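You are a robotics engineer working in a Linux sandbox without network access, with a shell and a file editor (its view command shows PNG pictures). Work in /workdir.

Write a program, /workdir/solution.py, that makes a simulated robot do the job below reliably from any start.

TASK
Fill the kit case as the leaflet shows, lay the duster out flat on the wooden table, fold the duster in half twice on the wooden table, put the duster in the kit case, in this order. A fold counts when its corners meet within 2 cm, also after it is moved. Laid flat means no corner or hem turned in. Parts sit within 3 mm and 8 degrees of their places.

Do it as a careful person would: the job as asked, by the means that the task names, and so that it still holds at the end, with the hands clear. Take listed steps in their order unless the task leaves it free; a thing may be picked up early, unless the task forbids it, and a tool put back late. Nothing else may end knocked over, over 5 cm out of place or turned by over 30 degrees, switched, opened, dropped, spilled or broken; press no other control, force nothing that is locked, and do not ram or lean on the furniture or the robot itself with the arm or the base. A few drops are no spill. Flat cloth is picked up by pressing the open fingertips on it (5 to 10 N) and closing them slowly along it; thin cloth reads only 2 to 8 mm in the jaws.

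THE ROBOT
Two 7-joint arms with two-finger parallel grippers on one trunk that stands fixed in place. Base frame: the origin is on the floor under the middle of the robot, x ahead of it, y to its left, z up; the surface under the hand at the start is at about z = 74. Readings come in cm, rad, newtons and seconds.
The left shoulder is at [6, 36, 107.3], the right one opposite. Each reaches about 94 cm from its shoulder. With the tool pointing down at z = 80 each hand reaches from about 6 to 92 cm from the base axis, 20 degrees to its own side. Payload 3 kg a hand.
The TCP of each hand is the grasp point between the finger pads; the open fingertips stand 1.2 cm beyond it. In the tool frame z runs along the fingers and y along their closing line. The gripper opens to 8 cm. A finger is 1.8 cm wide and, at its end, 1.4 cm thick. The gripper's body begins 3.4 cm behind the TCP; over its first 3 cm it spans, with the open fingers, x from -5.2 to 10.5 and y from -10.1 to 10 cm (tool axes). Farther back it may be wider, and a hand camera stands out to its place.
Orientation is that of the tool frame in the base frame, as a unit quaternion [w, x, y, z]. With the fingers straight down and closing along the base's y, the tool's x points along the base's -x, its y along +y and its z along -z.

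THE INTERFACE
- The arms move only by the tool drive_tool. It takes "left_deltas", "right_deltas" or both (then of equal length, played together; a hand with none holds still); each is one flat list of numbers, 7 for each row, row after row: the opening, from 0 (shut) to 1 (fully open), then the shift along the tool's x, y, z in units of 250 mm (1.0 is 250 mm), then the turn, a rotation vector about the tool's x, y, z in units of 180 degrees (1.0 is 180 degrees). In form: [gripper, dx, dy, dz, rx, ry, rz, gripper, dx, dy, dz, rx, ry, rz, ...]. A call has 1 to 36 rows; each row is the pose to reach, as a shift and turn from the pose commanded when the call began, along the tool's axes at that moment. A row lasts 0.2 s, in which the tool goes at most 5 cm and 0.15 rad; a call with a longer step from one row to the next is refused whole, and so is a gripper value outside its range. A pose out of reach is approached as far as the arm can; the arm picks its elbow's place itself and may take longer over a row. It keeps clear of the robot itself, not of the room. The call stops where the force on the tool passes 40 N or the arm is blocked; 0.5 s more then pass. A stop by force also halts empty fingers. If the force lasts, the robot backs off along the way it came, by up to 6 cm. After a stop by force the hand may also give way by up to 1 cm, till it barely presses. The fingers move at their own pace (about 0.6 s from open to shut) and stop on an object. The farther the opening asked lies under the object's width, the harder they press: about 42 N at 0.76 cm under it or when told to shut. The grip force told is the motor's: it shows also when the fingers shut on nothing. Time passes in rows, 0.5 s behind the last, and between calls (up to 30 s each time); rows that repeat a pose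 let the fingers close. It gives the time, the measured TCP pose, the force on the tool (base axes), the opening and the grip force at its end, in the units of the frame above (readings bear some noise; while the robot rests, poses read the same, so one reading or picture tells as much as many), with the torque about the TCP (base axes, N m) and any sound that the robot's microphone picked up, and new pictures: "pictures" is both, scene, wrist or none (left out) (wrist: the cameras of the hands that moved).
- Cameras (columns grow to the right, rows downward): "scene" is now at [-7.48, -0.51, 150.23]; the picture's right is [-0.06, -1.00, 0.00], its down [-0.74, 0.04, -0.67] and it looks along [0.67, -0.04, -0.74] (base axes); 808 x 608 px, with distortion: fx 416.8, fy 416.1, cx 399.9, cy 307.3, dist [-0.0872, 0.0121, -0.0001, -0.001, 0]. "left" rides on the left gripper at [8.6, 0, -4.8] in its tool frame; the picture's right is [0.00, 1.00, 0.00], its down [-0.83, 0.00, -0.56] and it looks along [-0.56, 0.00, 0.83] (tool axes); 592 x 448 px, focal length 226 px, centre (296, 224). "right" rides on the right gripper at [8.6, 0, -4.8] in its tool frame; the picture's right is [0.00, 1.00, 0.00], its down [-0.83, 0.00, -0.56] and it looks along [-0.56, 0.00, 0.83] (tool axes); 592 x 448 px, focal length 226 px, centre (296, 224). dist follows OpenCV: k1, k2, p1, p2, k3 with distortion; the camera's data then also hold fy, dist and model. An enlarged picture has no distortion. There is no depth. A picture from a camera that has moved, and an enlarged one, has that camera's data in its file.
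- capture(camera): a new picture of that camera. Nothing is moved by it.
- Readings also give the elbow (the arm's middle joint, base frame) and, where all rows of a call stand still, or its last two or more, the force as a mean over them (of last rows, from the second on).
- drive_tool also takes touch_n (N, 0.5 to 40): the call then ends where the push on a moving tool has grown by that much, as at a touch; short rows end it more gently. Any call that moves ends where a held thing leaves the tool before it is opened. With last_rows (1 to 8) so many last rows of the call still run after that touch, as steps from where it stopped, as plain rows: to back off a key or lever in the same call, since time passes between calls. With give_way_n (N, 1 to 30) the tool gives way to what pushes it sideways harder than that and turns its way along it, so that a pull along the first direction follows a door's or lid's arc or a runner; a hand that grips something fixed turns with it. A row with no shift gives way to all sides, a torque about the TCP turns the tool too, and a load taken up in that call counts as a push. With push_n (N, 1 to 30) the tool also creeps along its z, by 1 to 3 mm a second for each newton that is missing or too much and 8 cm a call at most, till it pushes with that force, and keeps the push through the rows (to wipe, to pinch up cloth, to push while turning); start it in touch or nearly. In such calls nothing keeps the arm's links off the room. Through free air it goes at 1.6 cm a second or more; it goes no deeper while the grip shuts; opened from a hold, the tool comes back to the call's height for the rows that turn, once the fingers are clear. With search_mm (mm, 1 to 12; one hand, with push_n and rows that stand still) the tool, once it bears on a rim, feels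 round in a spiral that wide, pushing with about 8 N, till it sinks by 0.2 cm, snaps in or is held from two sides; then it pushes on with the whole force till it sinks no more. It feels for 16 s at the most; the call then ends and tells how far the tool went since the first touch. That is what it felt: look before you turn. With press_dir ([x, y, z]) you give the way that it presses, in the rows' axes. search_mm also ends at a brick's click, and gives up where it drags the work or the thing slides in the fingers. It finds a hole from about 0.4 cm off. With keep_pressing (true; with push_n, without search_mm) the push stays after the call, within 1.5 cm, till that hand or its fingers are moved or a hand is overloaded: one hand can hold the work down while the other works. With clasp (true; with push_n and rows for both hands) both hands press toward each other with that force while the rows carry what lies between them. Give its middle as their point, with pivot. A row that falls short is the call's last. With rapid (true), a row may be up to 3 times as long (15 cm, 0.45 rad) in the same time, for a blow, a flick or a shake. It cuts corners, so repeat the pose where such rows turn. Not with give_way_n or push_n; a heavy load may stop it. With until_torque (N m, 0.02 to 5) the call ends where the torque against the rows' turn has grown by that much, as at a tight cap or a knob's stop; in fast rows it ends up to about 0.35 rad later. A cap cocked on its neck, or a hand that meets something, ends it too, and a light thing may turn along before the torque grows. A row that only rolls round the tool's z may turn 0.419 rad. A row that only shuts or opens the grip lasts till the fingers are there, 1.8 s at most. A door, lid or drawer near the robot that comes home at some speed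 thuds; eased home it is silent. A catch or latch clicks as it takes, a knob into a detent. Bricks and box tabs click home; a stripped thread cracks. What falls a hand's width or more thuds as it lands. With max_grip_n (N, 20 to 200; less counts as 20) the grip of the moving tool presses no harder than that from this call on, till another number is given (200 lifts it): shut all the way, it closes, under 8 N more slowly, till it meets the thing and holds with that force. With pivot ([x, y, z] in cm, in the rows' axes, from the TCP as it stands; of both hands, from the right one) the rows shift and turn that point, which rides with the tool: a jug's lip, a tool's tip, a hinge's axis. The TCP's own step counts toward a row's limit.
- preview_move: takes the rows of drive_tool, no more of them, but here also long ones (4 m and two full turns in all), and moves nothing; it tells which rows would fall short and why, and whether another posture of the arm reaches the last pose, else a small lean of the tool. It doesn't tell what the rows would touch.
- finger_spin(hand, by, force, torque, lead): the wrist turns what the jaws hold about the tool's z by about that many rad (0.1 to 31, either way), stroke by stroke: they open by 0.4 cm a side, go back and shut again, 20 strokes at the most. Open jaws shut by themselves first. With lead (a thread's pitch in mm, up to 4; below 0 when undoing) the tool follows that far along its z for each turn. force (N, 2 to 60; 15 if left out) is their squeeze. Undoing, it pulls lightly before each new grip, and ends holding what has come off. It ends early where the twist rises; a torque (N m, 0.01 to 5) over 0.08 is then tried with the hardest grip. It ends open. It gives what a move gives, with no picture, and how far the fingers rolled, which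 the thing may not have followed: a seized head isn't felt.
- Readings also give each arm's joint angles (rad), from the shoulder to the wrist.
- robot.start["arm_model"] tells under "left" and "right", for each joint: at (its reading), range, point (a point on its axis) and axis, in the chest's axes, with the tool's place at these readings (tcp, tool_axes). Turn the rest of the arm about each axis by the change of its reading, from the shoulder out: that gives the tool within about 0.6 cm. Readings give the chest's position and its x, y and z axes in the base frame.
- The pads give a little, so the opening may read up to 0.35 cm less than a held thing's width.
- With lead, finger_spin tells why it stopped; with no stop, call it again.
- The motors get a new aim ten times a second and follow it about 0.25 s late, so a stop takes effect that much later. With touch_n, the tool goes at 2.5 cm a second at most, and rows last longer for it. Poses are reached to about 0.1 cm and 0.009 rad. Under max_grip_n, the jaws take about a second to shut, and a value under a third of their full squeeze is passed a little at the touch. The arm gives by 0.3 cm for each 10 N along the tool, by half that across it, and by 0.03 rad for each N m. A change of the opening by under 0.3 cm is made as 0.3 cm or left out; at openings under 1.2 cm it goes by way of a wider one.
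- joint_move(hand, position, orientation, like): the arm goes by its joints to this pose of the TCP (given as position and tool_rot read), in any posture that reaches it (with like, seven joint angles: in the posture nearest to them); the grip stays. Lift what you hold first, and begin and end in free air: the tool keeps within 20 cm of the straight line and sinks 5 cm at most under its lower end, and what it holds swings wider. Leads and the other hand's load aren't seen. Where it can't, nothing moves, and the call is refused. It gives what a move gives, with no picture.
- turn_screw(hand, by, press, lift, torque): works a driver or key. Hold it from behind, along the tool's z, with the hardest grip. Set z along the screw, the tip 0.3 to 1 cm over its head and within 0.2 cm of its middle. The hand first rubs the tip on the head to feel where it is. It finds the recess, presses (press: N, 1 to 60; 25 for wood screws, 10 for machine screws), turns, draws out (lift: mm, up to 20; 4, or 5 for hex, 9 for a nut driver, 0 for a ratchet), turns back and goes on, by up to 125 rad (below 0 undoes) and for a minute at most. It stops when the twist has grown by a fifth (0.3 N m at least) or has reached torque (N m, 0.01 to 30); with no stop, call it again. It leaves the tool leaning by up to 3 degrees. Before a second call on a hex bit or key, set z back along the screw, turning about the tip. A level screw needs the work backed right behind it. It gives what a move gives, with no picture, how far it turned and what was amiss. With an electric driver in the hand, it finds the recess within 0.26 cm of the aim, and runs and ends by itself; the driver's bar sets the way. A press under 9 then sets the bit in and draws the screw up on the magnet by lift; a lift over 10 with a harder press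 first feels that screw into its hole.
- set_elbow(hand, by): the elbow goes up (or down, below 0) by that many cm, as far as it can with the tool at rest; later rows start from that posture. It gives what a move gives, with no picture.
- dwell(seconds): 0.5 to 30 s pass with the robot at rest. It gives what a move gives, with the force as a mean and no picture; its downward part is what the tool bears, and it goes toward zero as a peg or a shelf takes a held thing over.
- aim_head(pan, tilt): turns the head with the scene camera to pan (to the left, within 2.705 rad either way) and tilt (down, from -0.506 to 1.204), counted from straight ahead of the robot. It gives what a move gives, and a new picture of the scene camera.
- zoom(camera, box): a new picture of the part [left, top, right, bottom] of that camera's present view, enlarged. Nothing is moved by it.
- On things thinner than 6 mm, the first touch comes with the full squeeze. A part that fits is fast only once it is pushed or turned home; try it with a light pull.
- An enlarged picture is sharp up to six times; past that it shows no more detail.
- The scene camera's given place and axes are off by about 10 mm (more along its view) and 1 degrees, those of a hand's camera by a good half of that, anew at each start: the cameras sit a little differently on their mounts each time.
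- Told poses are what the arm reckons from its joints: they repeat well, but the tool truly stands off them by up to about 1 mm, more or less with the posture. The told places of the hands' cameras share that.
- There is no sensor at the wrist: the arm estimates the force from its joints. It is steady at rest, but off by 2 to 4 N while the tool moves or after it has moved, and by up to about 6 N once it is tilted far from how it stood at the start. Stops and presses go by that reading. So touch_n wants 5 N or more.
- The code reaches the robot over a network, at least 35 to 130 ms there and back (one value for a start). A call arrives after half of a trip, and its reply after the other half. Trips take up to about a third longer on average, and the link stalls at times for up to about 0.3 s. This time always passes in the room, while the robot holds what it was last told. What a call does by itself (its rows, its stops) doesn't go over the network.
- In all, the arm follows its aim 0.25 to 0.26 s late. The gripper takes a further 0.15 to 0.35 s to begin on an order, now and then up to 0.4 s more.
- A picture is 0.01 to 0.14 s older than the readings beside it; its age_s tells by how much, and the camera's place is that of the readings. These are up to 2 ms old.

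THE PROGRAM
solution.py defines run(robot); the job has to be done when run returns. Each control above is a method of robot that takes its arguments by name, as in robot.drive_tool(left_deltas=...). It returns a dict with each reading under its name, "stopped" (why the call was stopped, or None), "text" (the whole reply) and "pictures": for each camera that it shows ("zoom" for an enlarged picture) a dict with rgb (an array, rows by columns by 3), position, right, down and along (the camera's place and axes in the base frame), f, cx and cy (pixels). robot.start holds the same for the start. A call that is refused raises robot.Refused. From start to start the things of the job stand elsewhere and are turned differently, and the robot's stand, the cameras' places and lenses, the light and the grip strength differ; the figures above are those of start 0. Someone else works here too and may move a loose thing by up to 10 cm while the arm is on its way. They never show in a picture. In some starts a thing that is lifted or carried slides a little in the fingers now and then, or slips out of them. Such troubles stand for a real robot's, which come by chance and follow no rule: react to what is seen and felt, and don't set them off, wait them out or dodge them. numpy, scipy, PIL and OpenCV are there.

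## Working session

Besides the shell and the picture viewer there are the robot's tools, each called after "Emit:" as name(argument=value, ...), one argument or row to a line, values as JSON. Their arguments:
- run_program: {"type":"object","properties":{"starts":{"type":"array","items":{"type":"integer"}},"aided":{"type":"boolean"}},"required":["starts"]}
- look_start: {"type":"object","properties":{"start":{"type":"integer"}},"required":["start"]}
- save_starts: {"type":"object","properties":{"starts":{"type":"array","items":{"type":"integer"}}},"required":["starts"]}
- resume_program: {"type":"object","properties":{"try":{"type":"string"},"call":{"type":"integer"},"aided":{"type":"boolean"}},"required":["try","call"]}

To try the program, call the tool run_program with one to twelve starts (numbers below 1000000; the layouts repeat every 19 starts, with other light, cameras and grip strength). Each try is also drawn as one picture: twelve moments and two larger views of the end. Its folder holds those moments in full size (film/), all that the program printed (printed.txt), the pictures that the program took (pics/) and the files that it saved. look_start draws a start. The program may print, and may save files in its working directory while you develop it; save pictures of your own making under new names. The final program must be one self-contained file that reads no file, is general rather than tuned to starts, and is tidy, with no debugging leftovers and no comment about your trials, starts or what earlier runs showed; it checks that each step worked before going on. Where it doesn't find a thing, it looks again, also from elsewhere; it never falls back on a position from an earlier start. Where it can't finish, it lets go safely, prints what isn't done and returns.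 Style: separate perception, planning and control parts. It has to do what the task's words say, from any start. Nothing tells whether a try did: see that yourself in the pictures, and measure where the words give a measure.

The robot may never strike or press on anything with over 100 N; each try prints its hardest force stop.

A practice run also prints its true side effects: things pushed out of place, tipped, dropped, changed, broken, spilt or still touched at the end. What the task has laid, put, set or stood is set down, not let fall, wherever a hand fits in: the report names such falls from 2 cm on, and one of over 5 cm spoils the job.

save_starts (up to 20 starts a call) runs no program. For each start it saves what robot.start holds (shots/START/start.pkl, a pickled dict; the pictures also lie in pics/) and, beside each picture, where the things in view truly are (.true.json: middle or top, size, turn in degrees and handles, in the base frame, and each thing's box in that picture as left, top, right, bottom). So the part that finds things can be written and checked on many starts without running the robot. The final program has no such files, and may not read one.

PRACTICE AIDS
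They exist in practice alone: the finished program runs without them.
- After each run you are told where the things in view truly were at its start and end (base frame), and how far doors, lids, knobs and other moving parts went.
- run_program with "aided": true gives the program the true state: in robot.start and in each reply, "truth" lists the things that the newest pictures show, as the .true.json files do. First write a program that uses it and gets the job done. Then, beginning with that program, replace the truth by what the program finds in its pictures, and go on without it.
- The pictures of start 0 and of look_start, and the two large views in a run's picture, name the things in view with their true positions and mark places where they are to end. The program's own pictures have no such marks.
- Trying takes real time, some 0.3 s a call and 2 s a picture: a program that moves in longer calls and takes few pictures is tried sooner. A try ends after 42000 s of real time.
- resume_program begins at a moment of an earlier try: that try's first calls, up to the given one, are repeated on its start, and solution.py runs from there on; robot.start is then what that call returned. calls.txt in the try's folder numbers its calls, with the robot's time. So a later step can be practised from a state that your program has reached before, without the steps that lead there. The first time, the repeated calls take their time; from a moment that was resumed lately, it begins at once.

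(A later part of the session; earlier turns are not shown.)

Emit:
run_program(
  starts=[228,231,233,235,237,238,240,242,243,244,245,246],
  aided=true,
)

```text
start 228: the program ran to its end; ended at 1595 s after 903 calls; force stops 0; side effects: none; picture: runs/082_start228/film.png
truly, at the start (base frame, cm): contact fluid bottle middle [50.6, -56.9, 78.3], turned -3.0 degrees; swab tube middle [69.2, -50.6, 78.3], turned 2.0 degrees; polish tin middle [42.2, -56.1, 76.8], turned 97.0 degrees; dust brush middle [64.4, -53.1, 77.8], turned -86.0 degrees; cleaning cartridge middle [83.7, -44.5, 77.3], turned -151.0 degrees; duster middle [63.3, 26.4, 76.1], its own corners [[58.1, 19.7, 74.2], [51.3, 28.1, 74.8], [67.1, 22.5, 79.4], [64.8, 20.5, 74.1]], 21% lying open; wooden table top [70.0, -6.5, 74.0], turned 90.0 degrees; kit case top [50.7, -34.0, 74.4], turned 90.0 degrees; leaflet middle [87.5, -15.6, 87.3], turned -93.0 degrees
truly, at the end (base frame, cm): contact fluid bottle middle [66.3, -25.8, 79.7], turned 148.0 degrees; swab tube middle [66.3, -30.0, 79.7], turned 3.0 degrees; polish tin middle [66.3, -34.3, 78.2], turned -113.0 degrees; dust brush middle [66.3, -38.5, 79.2], turned 64.0 degrees; cleaning cartridge middle [66.3, -42.5, 78.7], turned 179.0 degrees; duster middle [52.0, -1.0, 74.7], its own corners [[66.2, -18.8, 74.1], [62.5, 10.8, 74.1], [37.3, 14.3, 75.4], [39.8, -13.6, 74.1]], 73% lying open; wooden table top [70.0, -6.5, 74.0], turned 90.0 degrees; kit case top [50.7, -34.0, 74.4], turned 90.0 degrees; kit case middle [55.0, -34.0, 76.0], turned -90.0 degrees
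Not done: folding the duster and putting it in the case (time).

start 231: the program ran to its end; ended at 1569 s after 896 calls; force stops 1, the hardest at 40 N; side effects: none; picture: runs/082_start231/film.png
truly, at the start (base frame, cm): contact fluid bottle middle [63.5, -51.5, 78.3], turned -150.0 degrees; swab tube middle [58.4, -43.5, 78.3], turned -45.0 degrees; polish tin middle [91.9, -31.8, 76.8], turned -74.0 degrees; dust brush middle [57.1, -49.9, 77.8], turned -62.0 degrees; cleaning cartridge middle [48.5, -53.0, 77.3], turned 149.0 degrees; duster middle [61.0, 26.1, 76.1], its own corners [[58.7, 19.7, 74.1], [49.6, 27.2, 74.1], [65.3, 23.2, 79.4], [67.6, 18.2, 74.1]], 22% lying open; wooden table top [75.0, -1.5, 74.0], turned 90.0 degrees; kit case top [55.7, -29.0, 74.4], turned 90.0 degrees; kit case middle [60.0, -29.0, 76.0], turned -90.0 degrees
truly, at the end (base frame, cm): contact fluid bottle middle [71.2, -20.8, 79.7], turned -59.0 degrees; swab tube middle [71.2, -25.0, 79.7], turned -15.0 degrees; polish tin middle [71.3, -29.2, 78.2], turned -13.0 degrees; dust brush middle [71.2, -33.5, 79.2], turned 118.0 degrees; cleaning cartridge middle [71.3, -37.4, 78.7], turned 1.0 degrees; duster middle [58.0, 6.5, 74.2], its own corners [[41.8, 23.3, 74.7], [74.2, 21.6, 74.3], [74.6, -10.7, 74.5], [42.4, -6.2, 74.4]], 96% lying open; wooden table top [75.0, -1.5, 74.0], turned 90.0 degrees; kit case top [55.7, -29.0, 74.4], turned 90.0 degrees; leaflet middle [91.2, -0.5, 87.3], turned -102.0 degrees
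Not done: folding the duster and putting it in the case (time).

start 233: the program ran to its end; ended at 71 s after 58 calls; force stops 0; side effects: none; picture: runs/082_start233/film.png
truly, at the start (base frame, cm): contact fluid bottle middle [42.9, -75.0, 78.3], turned 29.0 degrees; swab tube middle [37.5, -67.2, 78.3], turned -101.0 degrees; polish tin middle [79.7, -67.6, 76.8], turned -94.0 degrees; dust brush middle [48.9, -69.4, 77.8], turned -101.0 degrees; cleaning cartridge middle [69.4, -71.5, 77.3], turned -70.0 degrees; duster middle [59.5, 15.6, 76.4], its own corners [[56.2, 10.4, 74.1], [48.2, 18.0, 74.1], [62.5, 12.9, 80.1], [63.0, 8.5, 74.1]], 20% lying open; wooden table top [65.0, -21.5, 74.0], turned 90.0 degrees; kit case top [45.7, -49.0, 74.4], turned 90.0 degrees
truly, at the end (base frame, cm): contact fluid bottle middle [61.2, -40.7, 79.7], turned 149.0 degrees; polish tin middle [79.7, -67.6, 76.8], turned -94.0 degrees; dust brush middle [48.9, -69.4, 77.8], turned -101.0 degrees; cleaning cartridge middle [69.4, -71.5, 77.3], turned -70.0 degrees; duster middle [59.5, 15.6, 76.4], its own corners [[56.2, 10.4, 74.1], [48.2, 18.0, 74.1], [62.5, 12.9, 80.1], [63.0, 8.5, 74.1]], 20% lying open; wooden table top [65.0, -21.5, 74.0], turned 90.0 degrees; kit case top [45.7, -49.0, 74.4], turned 90.0 degrees; kit case middle [50.0, -49.0, 76.0], turned -90.0 degrees; leaflet middle [82.2, -36.5, 87.3], turned -73.0 degrees; grey supply plug middle [51.0, 45.9, 74.6], turned -180.0 degrees; red phono plug middle [46.0, 59.0, 74.6], turned -180.0 degrees
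crashed

start 235: the program ran to its end; ended at 1567 s after 864 calls; force stops 0; side effects: none; picture: runs/082_start235/film.png
truly, at the start (base frame, cm): contact fluid bottle middle [87.7, -38.9, 78.3], turned 146.0 degrees; swab tube middle [84.2, -49.2, 78.3], turned 1.0 degrees; polish tin middle [84.4, -56.4, 76.8], turned 124.0 degrees; dust brush middle [65.5, -50.1, 77.8], turned -85.0 degrees; cleaning cartridge middle [68.4, -58.9, 77.3], turned -150.0 degrees; duster middle [76.7, 29.7, 76.1], its own corners [[73.7, 25.4, 74.1], [65.5, 32.1, 74.1], [76.0, 27.1, 79.3], [83.0, 18.0, 74.1]], 24% lying open; wooden table top [80.0, -6.5, 74.0], turned 90.0 degrees; kit case top [60.7, -34.0, 74.4], turned 90.0 degrees
truly, at the end (base frame, cm): contact fluid bottle middle [76.3, -25.9, 79.7], turned 146.0 degrees; swab tube middle [76.2, -30.1, 79.7], turned 121.0 degrees; polish tin middle [76.4, -34.4, 78.2], turned -86.0 degrees; dust brush middle [76.2, -38.7, 79.2], turned -54.0 degrees; cleaning cartridge middle [76.3, -42.6, 78.7], turned 0.0 degrees; duster middle [64.1, -0.6, 74.2], its own corners [[79.9, -18.4, 74.2], [46.7, -15.8, 74.5], [48.4, 17.3, 74.9], [81.2, 14.9, 74.5]], 98% lying open; wooden table top [80.0, -6.5, 74.0], turned 90.0 degrees; kit case top [60.8, -34.1, 74.4], turned 90.0 degrees; leaflet middle [99.6, -8.0, 87.3], turned -87.0 degrees; kit case middle [65.1, -34.1, 76.0], turned -90.0 degrees
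Not done: folding the duster and putting it in the case (time).

start 237: the program ran to its end; ended at 1554 s after 879 calls; force stops 0; side effects: none; picture: runs/082_start237/film.png
truly, at the start (base frame, cm): contact fluid bottle middle [84.0, -58.7, 78.3], turned 156.0 degrees; swab tube middle [80.0, -47.0, 78.3], turned -41.0 degrees; polish tin middle [80.8, -40.2, 76.8], turned -7.0 degrees; dust brush middle [71.0, -48.4, 77.8], turned -66.0 degrees; cleaning cartridge middle [54.0, -55.4, 77.3], turned 122.0 degrees; duster middle [62.0, 27.8, 76.2], its own corners [[60.0, 21.7, 74.1], [50.9, 27.5, 74.5], [62.5, 25.3, 80.5], [67.3, 19.5, 74.1]], 22% lying open; wooden table top [75.0, -6.5, 74.0], turned 90.0 degrees; kit case top [55.7, -34.0, 74.4], turned 90.0 degrees; kit case middle [60.0, -34.0, 76.0], turned -90.0 degrees
truly, at the end (base frame, cm): contact fluid bottle middle [70.9, -25.9, 79.7], turned -143.0 degrees; swab tube middle [71.0, -29.9, 79.7], turned 20.0 degrees; polish tin middle [71.1, -34.3, 78.2], turned 23.0 degrees; dust brush middle [71.2, -38.5, 79.2], turned -66.0 degrees; cleaning cartridge middle [71.3, -42.5, 78.7], turned -179.0 degrees; duster middle [54.2, 23.4, 75.6], its own corners [[56.8, 21.1, 74.1], [52.4, 29.6, 75.8], [52.2, 24.4, 74.1], [60.1, 5.5, 75.1]], 27% lying open; wooden table top [75.0, -6.5, 74.0], turned 90.0 degrees; kit case top [55.6, -34.2, 74.4], turned 91.0 degrees; grey supply plug middle [61.0, 60.9, 74.6], turned -180.0 degrees; grey supply plug middle [71.0, 58.9, 74.6], turned -180.0 degrees
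Not done: folding the duster and putting it in the case (time).

start 238: the program ran to its end; ended at 1597 s after 851 calls; force stops 1, the hardest at 62 N; side effects: none; picture: runs/082_start238/film.png
truly, at the start (base frame, cm): contact fluid bottle middle [69.7, -52.5, 78.3], turned 113.0 degrees; swab tube middle [63.2, -48.7, 78.3], turned -24.0 degrees; polish tin middle [41.2, -57.0, 76.8], turned -98.0 degrees; dust brush middle [67.6, -57.3, 77.8], turned -67.0 degrees; cleaning cartridge middle [41.7, -49.4, 77.3], turned 80.0 degrees; duster middle [55.6, 30.5, 76.0], its own corners [[54.5, 21.9, 74.1], [44.4, 28.0, 74.1], [55.9, 27.4, 78.2], [63.0, 23.5, 74.1]], 22% lying open; wooden table top [70.0, -6.5, 74.0], turned 90.0 degrees; kit case top [50.7, -34.0, 74.4], turned 90.0 degrees; leaflet middle [87.6, -26.6, 87.3], turned -79.0 degrees
truly, at the end (base frame, cm): contact fluid bottle middle [66.6, -26.6, 79.7], turned 173.0 degrees; swab tube middle [66.7, -30.7, 79.7], turned 7.0 degrees; polish tin middle [66.7, -35.1, 78.2], turned 53.0 degrees; dust brush middle [66.8, -39.3, 79.2], turned 113.0 degrees; cleaning cartridge middle [66.8, -43.2, 78.7], turned -179.0 degrees; duster middle [53.6, 6.7, 74.2], its own corners [[37.7, 23.9, 74.3], [69.8, 21.2, 74.1], [69.9, -9.5, 74.1], [40.8, -5.9, 74.1]], 93% lying open; wooden table top [70.0, -6.5, 74.0], turned 90.0 degrees; kit case top [51.2, -34.8, 74.4], turned 90.0 degrees; leaflet middle [87.6, -26.6, 87.3], turned -79.0 degrees; kit case middle [55.5, -34.8, 76.0], turned -90.0 degrees
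Not done: folding the duster and putting it in the case (time).

start 240: the program ran to its end; ended at 1561 s after 892 calls; force stops 4, the hardest at 62 N; side effects: none; picture: runs/082_start240/film.png
truly, at the start (base frame, cm): contact fluid bottle middle [55.8, -57.5, 78.3], turned -1.0 degrees; swab tube middle [45.2, -54.2, 78.3], turned 139.0 degrees; polish tin middle [76.1, -45.5, 76.8], turned -103.0 degrees; dust brush middle [50.9, -59.1, 77.8], turned -118.0 degrees; cleaning cartridge middle [63.1, -54.4, 77.3], turned 39.0 degrees; duster middle [54.5, 15.4, 76.2], its own corners [[50.3, 10.3, 74.1], [43.9, 20.7, 74.1], [56.3, 12.1, 78.9], [61.0, 3.2, 74.1]], 23% lying open; wooden table top [65.0, -11.5, 74.0], turned 90.0 degrees; kit case top [45.7, -39.0, 74.4], turned 90.0 degrees; kit case middle [50.0, -39.0, 76.0], turned -90.0 degrees; leaflet middle [79.1, -12.0, 87.3], turned -87.0 degrees
truly, at the end (base frame, cm): contact fluid bottle middle [61.2, -30.8, 79.7], turned 29.0 degrees; swab tube middle [61.1, -34.9, 79.7], turned 168.0 degrees; polish tin middle [61.3, -39.3, 78.2], turned -73.0 degrees; dust brush middle [61.2, -43.5, 79.2], turned 62.0 degrees; cleaning cartridge middle [61.3, -47.4, 78.8], turned 1.0 degrees; duster middle [44.7, 1.6, 75.6], its own corners [[49.8, 0.4, 74.9], [54.8, 5.6, 74.1], [51.9, 3.0, 74.1], [39.7, -3.6, 74.2]], 24% lying open; wooden table top [65.0, -11.5, 74.0], turned 90.0 degrees; kit case top [45.7, -39.0, 74.4], turned 90.0 degrees; leaflet middle [79.1, -12.0, 87.3], turned -87.0 degrees; grey supply plug middle [51.0, 55.9, 74.6], turned -180.0 degrees
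Not done: folding the duster and putting it in the case (time).

start 242: the program ran to its end; ended at 1559 s after 885 calls; force stops 0; side effects: none; picture: runs/082_start242/film.png
truly, at the start (base frame, cm): contact fluid bottle middle [83.8, -41.7, 78.3], turned 93.0 degrees; swab tube middle [48.1, -47.8, 78.3], turned 87.0 degrees; polish tin middle [65.6, -52.8, 76.8], turned 132.0 degrees; dust brush middle [57.9, -48.3, 77.8], turned -52.0 degrees; cleaning cartridge middle [80.8, -54.2, 77.3], turned 18.0 degrees; duster middle [68.2, 31.0, 76.3], its own corners [[67.5, 25.0, 74.1], [57.5, 28.9, 74.1], [72.6, 31.2, 80.1], [73.7, 23.8, 74.1]], 21% lying open; wooden table top [75.0, -1.5, 74.0], turned 90.0 degrees; kit case top [55.7, -29.0, 74.4], turned 90.0 degrees; kit case middle [60.0, -29.0, 76.0], turned -90.0 degrees
truly, at the end (base frame, cm): contact fluid bottle middle [71.7, -21.3, 79.7], turned 123.0 degrees; swab tube middle [71.6, -25.4, 79.7], turned -125.0 degrees; polish tin middle [71.6, -29.7, 78.2], turned -80.0 degrees; dust brush middle [71.5, -34.0, 79.2], turned 97.0 degrees; cleaning cartridge middle [71.4, -37.9, 78.7], turned 180.0 degrees; duster middle [59.2, 22.3, 75.2], its own corners [[52.5, 32.7, 76.5], [64.7, 8.2, 76.1], [64.0, 6.2, 74.1], [52.6, 30.9, 75.1]], 35% lying open; wooden table top [75.0, -1.5, 74.0], turned 90.0 degrees; kit case top [56.0, -29.1, 74.4], turned 89.0 degrees; grey supply plug middle [61.0, 65.9, 74.6], turned -180.0 degrees; grey supply plug middle [71.0, 63.9, 74.6], turned -180.0 degrees
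Not done: folding the duster and putting it in the case (time).

start 243: the program ran to its end; ended at 1555 s after 846 calls; force stops 9, the hardest at 69 N; side effects: none; picture: runs/082_start243/film.png
truly, at the start (base frame, cm): contact fluid bottle middle [69.9, -41.8, 78.3], turned 125.0 degrees; swab tube middle [64.2, -39.7, 78.3], turned 54.0 degrees; polish tin middle [51.5, -57.1, 76.8], turned -15.0 degrees; dust brush middle [43.1, -51.0, 77.8], turned -65.0 degrees; cleaning cartridge middle [33.4, -51.1, 77.3], turned -24.0 degrees; duster middle [54.4, 27.2, 76.1], its own corners [[51.0, 23.1, 74.1], [42.4, 29.6, 74.1], [59.0, 24.9, 78.6], [62.6, 19.2, 74.1]], 23% lying open; wooden table top [60.0, -6.5, 74.0], turned 90.0 degrees; kit case top [40.7, -34.0, 74.4], turned 90.0 degrees; leaflet middle [75.6, -5.7, 87.3], turned -81.0 degrees; kit case middle [45.0, -34.0, 76.0], turned -90.0 degrees
truly, at the end (base frame, cm): contact fluid bottle middle [56.4, -26.0, 79.7], turned 95.0 degrees; swab tube middle [56.3, -30.1, 79.7], turned 83.0 degrees; polish tin middle [56.4, -34.4, 78.2], turned 164.0 degrees; dust brush middle [56.3, -38.6, 79.2], turned -65.0 degrees; cleaning cartridge middle [56.3, -42.6, 78.8], turned -1.0 degrees; duster middle [43.4, 5.7, 74.1], its own corners [[26.9, -11.3, 74.5], [60.2, -11.1, 74.1], [60.3, 22.2, 74.1], [28.0, 21.1, 74.9]], 100% lying open; wooden table top [60.0, -6.5, 74.0], turned 90.0 degrees; kit case top [40.8, -34.1, 74.4], turned 90.0 degrees; kit case middle [45.1, -34.1, 76.0], turned -90.0 degrees; grey supply plug middle [46.0, 60.9, 74.6], turned 180.0 degrees
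Not done: folding the duster and putting it in the case (time).

start 244: the program ran to its end; ended at 1570 s after 921 calls; force stops 0; side effects: none; picture: runs/082_start244/film.png
truly, at the start (base frame, cm): contact fluid bottle middle [83.6, -40.5, 78.3], turned -100.0 degrees; swab tube middle [46.1, -43.6, 78.3], turned 40.0 degrees; polish tin middle [54.3, -47.1, 76.8], turned 168.0 degrees; dust brush middle [68.1, -48.1, 77.8], turned -103.0 degrees; cleaning cartridge middle [74.4, -47.0, 77.3], turned 115.0 degrees; duster middle [71.9, 30.1, 76.1], its own corners [[67.4, 23.7, 74.1], [60.6, 33.3, 74.2], [73.3, 26.1, 78.4], [75.6, 23.8, 74.1]], 22% lying open; wooden table top [75.0, -1.5, 74.0], turned 90.0 degrees; kit case top [55.7, -29.0, 74.4], turned 90.0 degrees; kit case middle [60.0, -29.0, 76.0], turned -90.0 degrees
truly, at the end (base frame, cm): contact fluid bottle middle [71.3, -20.8, 79.7], turned -70.0 degrees; swab tube middle [71.3, -24.9, 79.7], turned 41.0 degrees; polish tin middle [71.3, -29.2, 78.2], turned -12.0 degrees; dust brush middle [71.2, -33.5, 79.2], turned 77.0 degrees; cleaning cartridge middle [71.3, -37.5, 78.7], turned -1.0 degrees; duster middle [58.9, 7.7, 74.3], its own corners [[75.5, 23.8, 74.1], [42.6, 21.4, 74.9], [42.8, -9.0, 75.0], [74.2, -8.2, 74.2]], 93% lying open; wooden table top [75.0, -1.5, 74.0], turned 90.0 degrees; kit case top [55.7, -29.0, 74.4], turned 90.0 degrees; leaflet middle [92.0, -13.4, 87.3], turned -87.0 degrees; kit case middle [60.0, -29.0, 76.0], turned -90.0 degrees
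Not done: folding the duster and putting it in the case (time).

start 245: the program ran to its end; ended at 1587 s after 884 calls; force stops 3, the hardest at 57 N; side effects: none; picture: runs/082_start245/film.png
truly, at the start (base frame, cm): contact fluid bottle middle [73.6, -58.9, 78.3], turned -154.0 degrees; swab tube middle [33.0, -59.4, 78.3], turned 47.0 degrees; polish tin middle [33.5, -68.2, 76.8], turned 140.0 degrees; dust brush middle [49.1, -58.5, 77.8], turned -70.0 degrees; cleaning cartridge middle [65.1, -61.2, 77.3], turned -3.0 degrees; duster middle [48.2, 10.9, 76.3], its own corners [[45.2, 5.5, 74.1], [37.6, 14.9, 74.1], [50.2, 7.6, 79.2], [53.1, 1.0, 74.5]], 20% lying open; wooden table top [60.0, -16.5, 74.0], turned 90.0 degrees; kit case top [40.7, -44.0, 74.4], turned 90.0 degrees; kit case middle [45.0, -44.0, 76.0], turned -90.0 degrees; leaflet middle [78.8, -23.6, 87.3], turned -99.0 degrees
truly, at the end (base frame, cm): contact fluid bottle middle [55.9, -36.3, 79.7], turned -126.0 degrees; swab tube middle [55.7, -40.4, 79.7], turned 163.0 degrees; polish tin middle [55.9, -44.9, 78.2], turned -71.0 degrees; dust brush middle [55.9, -49.1, 79.2], turned -70.0 degrees; cleaning cartridge middle [55.9, -53.0, 78.7], turned 1.0 degrees; duster middle [38.8, -6.4, 74.8], its own corners [[49.1, -26.2, 74.1], [46.1, -10.7, 74.1], [34.6, 17.9, 74.8], [35.8, -9.9, 75.0]], 37% lying open; wooden table top [60.0, -16.5, 74.0], turned 90.0 degrees; kit case top [40.3, -44.6, 74.4], turned 90.0 degrees; kit case middle [44.6, -44.5, 76.0], turned -90.0 degrees; grey supply plug middle [46.0, 50.9, 74.6], turned -180.0 degrees
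Not done: folding the duster and putting it in the case (time).

start 246: the program ran to its end; ended at 1572 s after 943 calls; force stops 0; side effects: none; picture: runs/082_start246/film.png
truly, at the start (base frame, cm): contact fluid bottle middle [49.8, -52.6, 78.3], turned 2.0 degrees; swab tube middle [55.3, -47.7, 78.3], turned -1.0 degrees; polish tin middle [65.5, -45.5, 76.8], turned -148.0 degrees; dust brush middle [71.5, -51.6, 77.8], turned -113.0 degrees; cleaning cartridge middle [43.4, -51.3, 77.3], turned 74.0 degrees; duster middle [71.9, 35.1, 76.4], its own corners [[70.0, 30.2, 74.4], [61.2, 33.1, 74.1], [71.1, 33.9, 79.6], [83.7, 32.9, 74.1]], 21% lying open; wooden table top [75.0, -1.5, 74.0], turned 90.0 degrees; kit case top [55.7, -29.0, 74.4], turned 90.0 degrees; kit case middle [60.0, -29.0, 76.0], turned -90.0 degrees
truly, at the end (base frame, cm): contact fluid bottle middle [71.1, -20.8, 79.7], turned 93.0 degrees; swab tube middle [71.2, -25.0, 79.7], turned 150.0 degrees; polish tin middle [71.1, -29.3, 78.2], turned -147.0 degrees; dust brush middle [71.2, -33.6, 79.2], turned 68.0 degrees; cleaning cartridge middle [71.2, -37.5, 78.7], turned 0.0 degrees; duster middle [51.3, 21.0, 75.3], its own corners [[49.9, 4.8, 75.3], [57.9, 18.8, 74.1], [58.1, 38.2, 74.7], [60.4, 17.3, 74.1]], 35% lying open; wooden table top [75.0, -1.5, 74.0], turned 90.0 degrees; kit case top [55.7, -29.0, 74.4], turned 90.0 degrees; grey supply plug middle [61.0, 65.9, 74.6], turned -180.0 degrees; grey supply plug middle [71.0, 63.9, 74.6], turned -180.0 degrees
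Not done: folding the duster and putting it in the case (time).
```

```bash
cd /workdir && tail -n 25 runs/082_start233/log.txt | cut -c1-220 && wc -l src/*.py
```

```text
ASIDE
Traceback (most recent call last):
  File "solution.py", line 2955, in run
    try: real_run(robot); log('END', robot.time)
         ~~~~~~~~^^^^^^^
  File "solution.py", line 2777, in run
    work(place).run()
    ~~~~~~~~~~~~~~~^^
  File "solution.py", line 2340, in run
    self.fit(kind)
    ~~~~~~~~^^^^^^
  File "solution.py", line 2332, in fit
    self.set_aside()
    ~~~~~~~~~~~~~~^^
  File "solution.py", line 2940, in set_aside
    log('ASIDE'); return super().set_aside()
                         ~~~~~~~~~~~~~~~~~^^
  File "solution.py", line 2304, in set_aside
    planner = self.planner(self.held().kind)
                           ~~~~~~~~~^^
  File "solution.py", line 2185, in held
    part, pose = self.grip
    ^^^^^^^^^^
TypeError: cannot unpack non-iterable NoneType object

   110 src/a_geometry.py
   120 src/b_pictures.py
   171 src/c_case.py
    83 src/d_table.py
   148 src/e_sheet.py
   213 src/f_parts.py
   205 src/g_room.py
   536 src/h_plan_duster.py
   211 src/i_plan_kit.py
   180 src/k_arms.py
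   136 src/m_place.py
   227 src/n_kit.py
   428 src/p_duster.py
    13 src/z_run.py
  2781 total
```

```bash
cd /workdir && python3 dev/seq.py 082 2>&1 | cut -c1-420
```

```text
228: iiiii 218@242 D398 t532 a910 a1068/0.9 s1101/0.2 F554{1.5} F553{1.5} sc0.25 G289{1.3} 289@572 D256 t175 D137 D422 t409 t482 a714 f669 a1011 s1085/0.8 s1092/0.8 f995 a486 a358 t1009 s1101/0.3 F553{0.7} F553{0.8} sc0.25 G282{1.6} 283@1316 D293 D355 t354 a643 a335 a427
231: iiiii 222@317 D353 t482 a948 s1027 s1021 a981 s1002 s1006 f915 a437 a415 D330 t622 a1018 s1099/0.2 F555{0.7} F558{0.8} sc0.25 G278{2.3} 278@990 D160 D142 D146 D218 D346 t436 a556 a330 a634 f636 t956 s1014 s1022 a1020 s1096/1.0 s1095/1.4
233: INSFAIL ASIDE CRASH
235: iiiii 254@248 D471 t337 t347 a510 D377 t373 a761 f756 a1001 s1092/1.1 s1104/0.4 F560{0.5} F562{0.5} sc0.25 G285{1.3} G276{1.6} sc0.45 T275{1.2} TRUE@847 281@855 CF D178 D155 D146 D174 D224 D347 t398 t388 a535 t505 a539 a550 D350 t605 f594 a919 f887 f887 t1020
237: iiiii 223@324 D405 t408 t525 a1075/0.7 s1105/0.2 F560{0.7} F560{0.7} sc0.26 G288{0.9} G276{1.1} sc0.42 T271{1.1} TRUE@730 278@738 D203 D147 D243 D410 t658 a1010 s1062/1.1 s1094/1.0 f1005 a594 a852 a1021 s1100/0.3 F559{1.1} F560{1.1} sc0.26 G285{1.6} G284{2.4} sc0.42 T277{2.8} FALSE@1480 284@1488 D306
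238: iiii INSFAIL i 229@354 D347 t408 t416 a330 f333 f333 D389 t545 D401 t432 D330 t431 D337 t498 t602 a990 s1076/2.3 a1017 a1050 s1078/1.3 s1080/1.3 f1035 CF a232 D241 D432 t690 t729 a946 s1000 s1048 f1010 a1018
240: iiiii 237@252 D528 t359 a680 f592 a1015 s1085/0.6 s1096/0.5 F558{1.0} F558{1.0} sc0.24 G288{1.2} G288{2.4} sc0.4 T279{2.5} FALSE@721 285@730 D374 t394 t387 D488 t384 t311 t303 D391 t556 a935 s990 s996 f982 a988 f988 a989 s1082/1.3 s1100/1.3 f1097/1.4 a983 f947 a584 CF
242: iiiii 232@259 D438 t397 a486 f429 f429 a759 f692 f693 f619 f619 NP a527 D434 t678 t786 a1065/0.7 s1099/0.2 F554{0.6} F555{0.7} sc0.24 G278{1.5} 278@839 D149 D426 t489 a709 a932 s1065/1.3 s1081/0.6 a1051 s1096/1.4 s1098/1.4 f987 a1007 s1087/0.4 F554{1.2} F554{1.4} sc0.24 G280{1.3} 280@1486 D171
243: iiiii 238@275 D423 t484 t480 a343 f334 t528 f504 t538 a1022 s1095/1.2 s1097/1.2 f1074/1.3 f1074/1.3 s1093/1.3 s1093/1.3 f1030 a968 s1085/1.1 s1095/1.1 f1063/1.1 a871 NP a687 D289 t400 a840 NP a746 a785 t1014 s1068/1.2 s1073/1.2 a1064/1.3 s1100/1.2 s1105/1.1
244: iiiii 240@240 D482 t425 t403 a406 D519 t549 a1038 s1090/0.4 F551{0.8} F551{1.0} sc0.23 G280{1.0} G276{1.6} sc0.43 T277{1.5} TRUE@723 284@730 D316 t359 a569 f525 a387 t869 a941 s1007 s1018 a991 s1028 s1035 a991 s1059/1.4 s1065/1.3 f1014 a979 s1074/0.9 s1085/0.9 f1046 a987 s1079/0.8 s1086/0.8
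245: i INSFAIL iiii 222@342 D379 t443 a600 NP a357 a589 a921 a1046 s1113/0.3 F563{0.4} F562{0.3} NOSCOOP sc0.22 G281{1.3} G275{1.5} sc0.43 T275{1.5} TRUE@915 282@927 D235 t271 D375 t834 f838 a876 NP a701 t870 f844 a894 a911 a912 D411 t335 D391
246: iiiii 223@328 D510 t386 t603 a1027 s1073/0.9 s1096/0.4 F559{0.7} F561{0.7} sc0.25 G289{1.7} 289@664 D251 D601 t576 a554 t681 a918 s1017 s1019 CF a298 D320 t256 D330 t297 D369 t419 a410 a491 f477 a964 s1067/1.0 s1075/1.0 f965 a413 f388 a306
```

```bash
cd /workdir && cat src/n_kit.py && grep -v "^  " runs/082_start233/log.txt | tail -n 22 | cut -c1-200
```

```text
class KitWork:
    """Stands the parts in their sockets, in the order of the leaflet's steps."""
    GRIP_FORCE = 25
    THERE, FOUND, SURE = 0.25, 0.4, 0.58     # matches that confirm a part, suggest one, and end the search

    def __init__(self, place):
        self.place, self.arms, self.eyes, self.table = place, place.arms, place.eyes, place.table
        self.loose, self.seated = {}, []
        self.failed = []             # poses of the hand that did no good
        self.grip = None             # the part in the hand and the hand's pose, when it was taken

    def planner(self, kind=None):
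        """A planner for the table as it was last seen; the arm keeps clear of all but the part of this kind."""
        planner = KitPlanner(self.table, self.place.case, list(self.loose.values()), self.seated, self.failed)
        self.arms.obstacles = planner.obstacles(kind)
        return planner

    def empty_sockets(self):
        return [kind.name for kind in KINDS if kind not in self.seated]

    # ---- looking

    def find_parts(self, thorough):
        """Looks from one side after another till the case and the loose parts are found."""
        guesses = {kind: [] for kind in KINDS if kind not in self.seated}
        pictures, sure, measured = [], set(), False
        for picture in self.place.case_views():
            measured = measured or self.place.remeasure_case(picture, self.empty_sockets())
            pictures.append(picture.above_fingers())
            for kind, lying in itertools.product(guesses, (False, True)):
                if kind not in sure:
                    part, match = find_part(pictures[-1], kind, self.table, self.place.case, lying)
                    guesses[kind] += [part] * (match > self.FOUND)
                    sure |= {kind} if match > self.SURE and not thorough else set()
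            if measured and len(sure) == len(guesses):
                break
        if not measured:
            raise Unfinished("the kit case can't be found again")
        self.loose = {kind: likeliest(pictures, parts) for kind, parts in guesses.items() if parts}

    def look_closely(self, expected):
        """The part as an enlarged picture shows it near where it is expected, and its match."""
        return find_near(self.eyes.enlarge("right", self.eyes.look("right"), expected.corners(), 1.5), expected)

    def aim(self, plan):
        """Takes the open hand above the part; returns the plan corrected by a close look, or None."""
        for _ in range(3):
            if not plan:
                break
            arrived = self.place.hop(climb(self.table, plan.grasp, EXIT)[-1], plan.opening)
            part, match = self.look_closely(plan.part) if arrived else (None, 0.0)
            if match < self.THERE:
                self.failed.append(plan.grasp)
                break
            self.loose[part.kind] = part
            planner = self.planner(part.kind)
            if planner.allows(plan.corrected(part)):
                return plan.corrected(part)
            plan = planner.transfer(part) if plan.in_socket else planner.best_transfer(
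                part, planner.grasps(part), [plan.goal])[1]
        return None

    # ---- taking and letting go

    def follow(self, poses, **options):
        return self.arms.move(*({"right": pose} for pose in poses), **options)

    def held(self):
        """The part in the hand, where it should be now."""
        part, pose = self.grip
        return part.carried(pose, self.arms.pose("right"))

    def holds(self):
        arms = self.arms
        return arms.opening["right"] == 0 and arms.width("right") > 1.0 and "left the tool" not in (arms.stopped or "")

    def withdraw(self, up=EXIT):
        return self.follow(climb(self.table, self.arms.pose("right"), up), pace=1.6)

    def still_holds(self):
        """Whether the part is in the hand; if it isn't, the hand is taken up out of the way."""
        held = self.holds()
        if not held:
            self.withdraw()
        return held

    def take(self, plan):
        """Comes down on the part, grips it and lifts it a little; True if the hand holds it."""
        arms, way = self.arms, climb(self.table, plan.grasp, EXIT)[::-1]
        if self.follow(way, pace=2.0):
            self.follow([plan.grasp], pace=0.5, touch_n=8)
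        if dist(arms.pose("right").position, plan.grasp.position) < 1.0:
            arms.jaws(["right"], 0.0, max_grip_n=self.GRIP_FORCE)
            if abs(arms.width("right") - plan.width) < 0.5:
                self.grip = plan.part.gripped(arms.pose("right")), arms.pose("right")
                self.withdraw(3.1)
                return self.still_holds()
            arms.jaws(["right"], plan.opening)
        self.failed.append(plan.grasp)
        self.withdraw()
        return False

    def nudge(self, press, shift):
        """Presses the shut fingertips on a lying part, and draws it along."""
        way = climb(self.table, press, EXIT)[::-1]
        self.failed.append(press)
        if self.place.hop(way[0], 0.0):
            if self.follow(way, pace=2.0):
                self.follow([press.shifted(UP * -1.0)], pace=0.4, touch_n=6)
            now = self.arms.pose("right")
            if dist(now.position, press.position) < 0.7:
                shares = np.r_[0, 0, np.linspace(0, 1, 5 + int(np.linalg.norm(shift) / 0.6)), 1]
                self.arms.press([{"right": now.shifted(shift * share)} for share in shares],
                                [{"right": 0.0}] * len(shares), 6)
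            self.withdraw()

    def let_go(self):
        self.arms.jaws(["right"], min(self.arms.width("right") + 0.9, FULL_OPENING))
        self.grip = None
        self.withdraw()

    # ---- putting down

    def hover(self, goal):
        """Brings the held part above its goal, as low as it can; True if it is still in the hand there."""
        pose, part = self.arms.pose("right"), self.held()
        over = part.bring(pose, goal).shifted(UP * 7.1)
        way = next(filter(self.arms.can_follow, self.planner(part.kind).low_ways(part, pose, over)), None)
        if way:
            arrived = self.arms.move(*way, pace=3.0)
        else:
            arrived = self.withdraw(max(TABLE_Z + EXIT - part.foot[2], 0.1)) and self.place.hop(over)
        return self.still_holds() and arrived

    def lower(self, goal, floor):
        """Lowers the held part toward its goal, from a little above `floor` on by touch."""
        put = self.held().bring(self.arms.pose("right"), goal)
        self.follow([put.shifted(UP * (floor + 2.2 - goal.foot[2]))], pace=1.5)
        self.follow([put.shifted(UP * -0.6)], pace=0.25, touch_n=6)

    def push(self, force, **options):
        self.arms.press([self.arms.poses(["right"])] * 6, [{"right": 0.0}] * 6, force, **options)

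    def insert(self, goal):
        """Puts the held part in its socket, and pushes it home; False if it doesn't go in."""
        planner, empty = self.planner(goal.kind), self.empty_sockets()
        if not self.hover(goal):
            return False
        picture = self.eyes.enlarge("right", self.eyes.look("right"), self.place.case.rack_corners(), 0.8)
        case = refine_case(picture, self.place.case, empty)
        if not case or dist(case.middle, self.place.case.middle) > 0.8:
            return False
        self.place.case = case
        goal = self.planner(goal.kind).seat(goal.kind, bearing(goal.axes[:, 0]) - planner.case.yaw)
        self.lower(goal, RACK_Z)
        if self.held().foot[2] > RACK_Z - 0.2:
            self.push(8, search_mm=4)
        for force in (12, 30):
            if SOCKET_Z + 0.12 < self.held().foot[2] < RACK_Z - 0.2:
                self.push(force)
        if self.held().foot[2] > RACK_Z - 0.7:
            self.withdraw()
            return False
        self.let_go()
        return self.press_home(goal)

    def press_home(self, part):
        """Feels for the top of a part in its socket, and presses on it if it stands proud; True if it is home."""
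        arms = self.arms
        home = Pose(part.place([0, 0, part.kind.height + FINGERTIP]), arms.pose("right").yaw)
        if not self.follow([home.shifted(UP * 3.2)], pace=2.0, opening=0.0):
            return False
        self.follow([home.shifted(UP * -0.5)], pace=0.25, touch_n=6)
        for force in (15, 30):
            if 0.2 < arms.pose("right").position[2] - home.position[2] < 2.0:
                self.push(force)
        proud = arms.pose("right").position[2] - home.position[2]
        self.withdraw()
        return abs(proud) < 0.3

    def set_down(self, goal):
        """Stands the held part on the table."""
        if self.hover(goal):
            self.lower(goal, TABLE_Z)
            self.let_go()

    def set_aside(self):
        """Stands the held part on a spare spot."""
        planner = self.planner(self.held().kind)
        plan = planner.best_transfer(self.held(), [(0.0, self.arms.pose("right"))], planner.spare_goals(self.held()))[1]
        if plan:
            self.set_down(plan.goal)

    # ---- the whole

    def fit(self, kind):
        """Gets one part into its socket."""
        for attempt in range(24):
            self.planner()
            self.find_parts(thorough=attempt > 0)
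            part, planner = self.loose.get(kind), self.planner()
            plan = part and planner.transfer(part)
            stroke = part and not plan and part.tilt > 45 and planner.nudge(part)
            if stroke:
                self.nudge(*stroke)
                continue
            plan = part and self.aim(plan or planner.make_way_for(part))
            if not (plan and self.take(plan)):
                continue
            if not plan.in_socket:
                self.set_down(plan.goal)
            elif self.insert(plan.goal):
                self.seated.append(kind)
                del self.loose[kind]
                return
            if self.holds():
                self.set_aside()
            if self.holds():
                break
        raise Unfinished(f"the {kind.name} is not in its socket")

    def run(self):
        self.place.make_room_for("right")
        for kind in KINDS:
            self.fit(kind)
CASE True [ 49.96 -48.88] -0.2 ([50.0, -49.0, 76.0], 0.0)
PARTS 1 views t 46.4 call 39 {'bottle': ([42.7, -75.0], 0, ([-0.19, 0.03, 0.0], 0, 0)), 'tube': ([37.4, -67.1], 0, ([-0.14, 0.05, 0.0], 0, 0)), 'tin': ([79.6, -67.5], 0, ([-0.12, 0.05, 0.0], 0, 0)), '
PLAN ('bottle', [42.7, -75.0, 80.2], [270.0, -30.0, 0.0], [30.0, -30.0, -0.0], np.True_)
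CLOSE bottle 0.88 moved [ 0.11 -0.11  0.  ] err ([-0.08, -0.09, 0.0], 0, 0)
TAKE True bottle 3.02 3.1
LIFTED bottle 3.02 ([-0.01, -0.05, -0.01], 0, 0)
HELD bottle 3.02 ([0.03, 0.07, -0.0], 0, 0)
DOWN bottle [0.09 0.06 0.04] [0.  0.4 0.3]
INSERT False bottle [ 61.18 -40.66] ([61.2, -40.7, 79.7], 149.0, 0)
ASIDE
Traceback (most recent call last):
TypeError: cannot unpack non-iterable NoneType object
```

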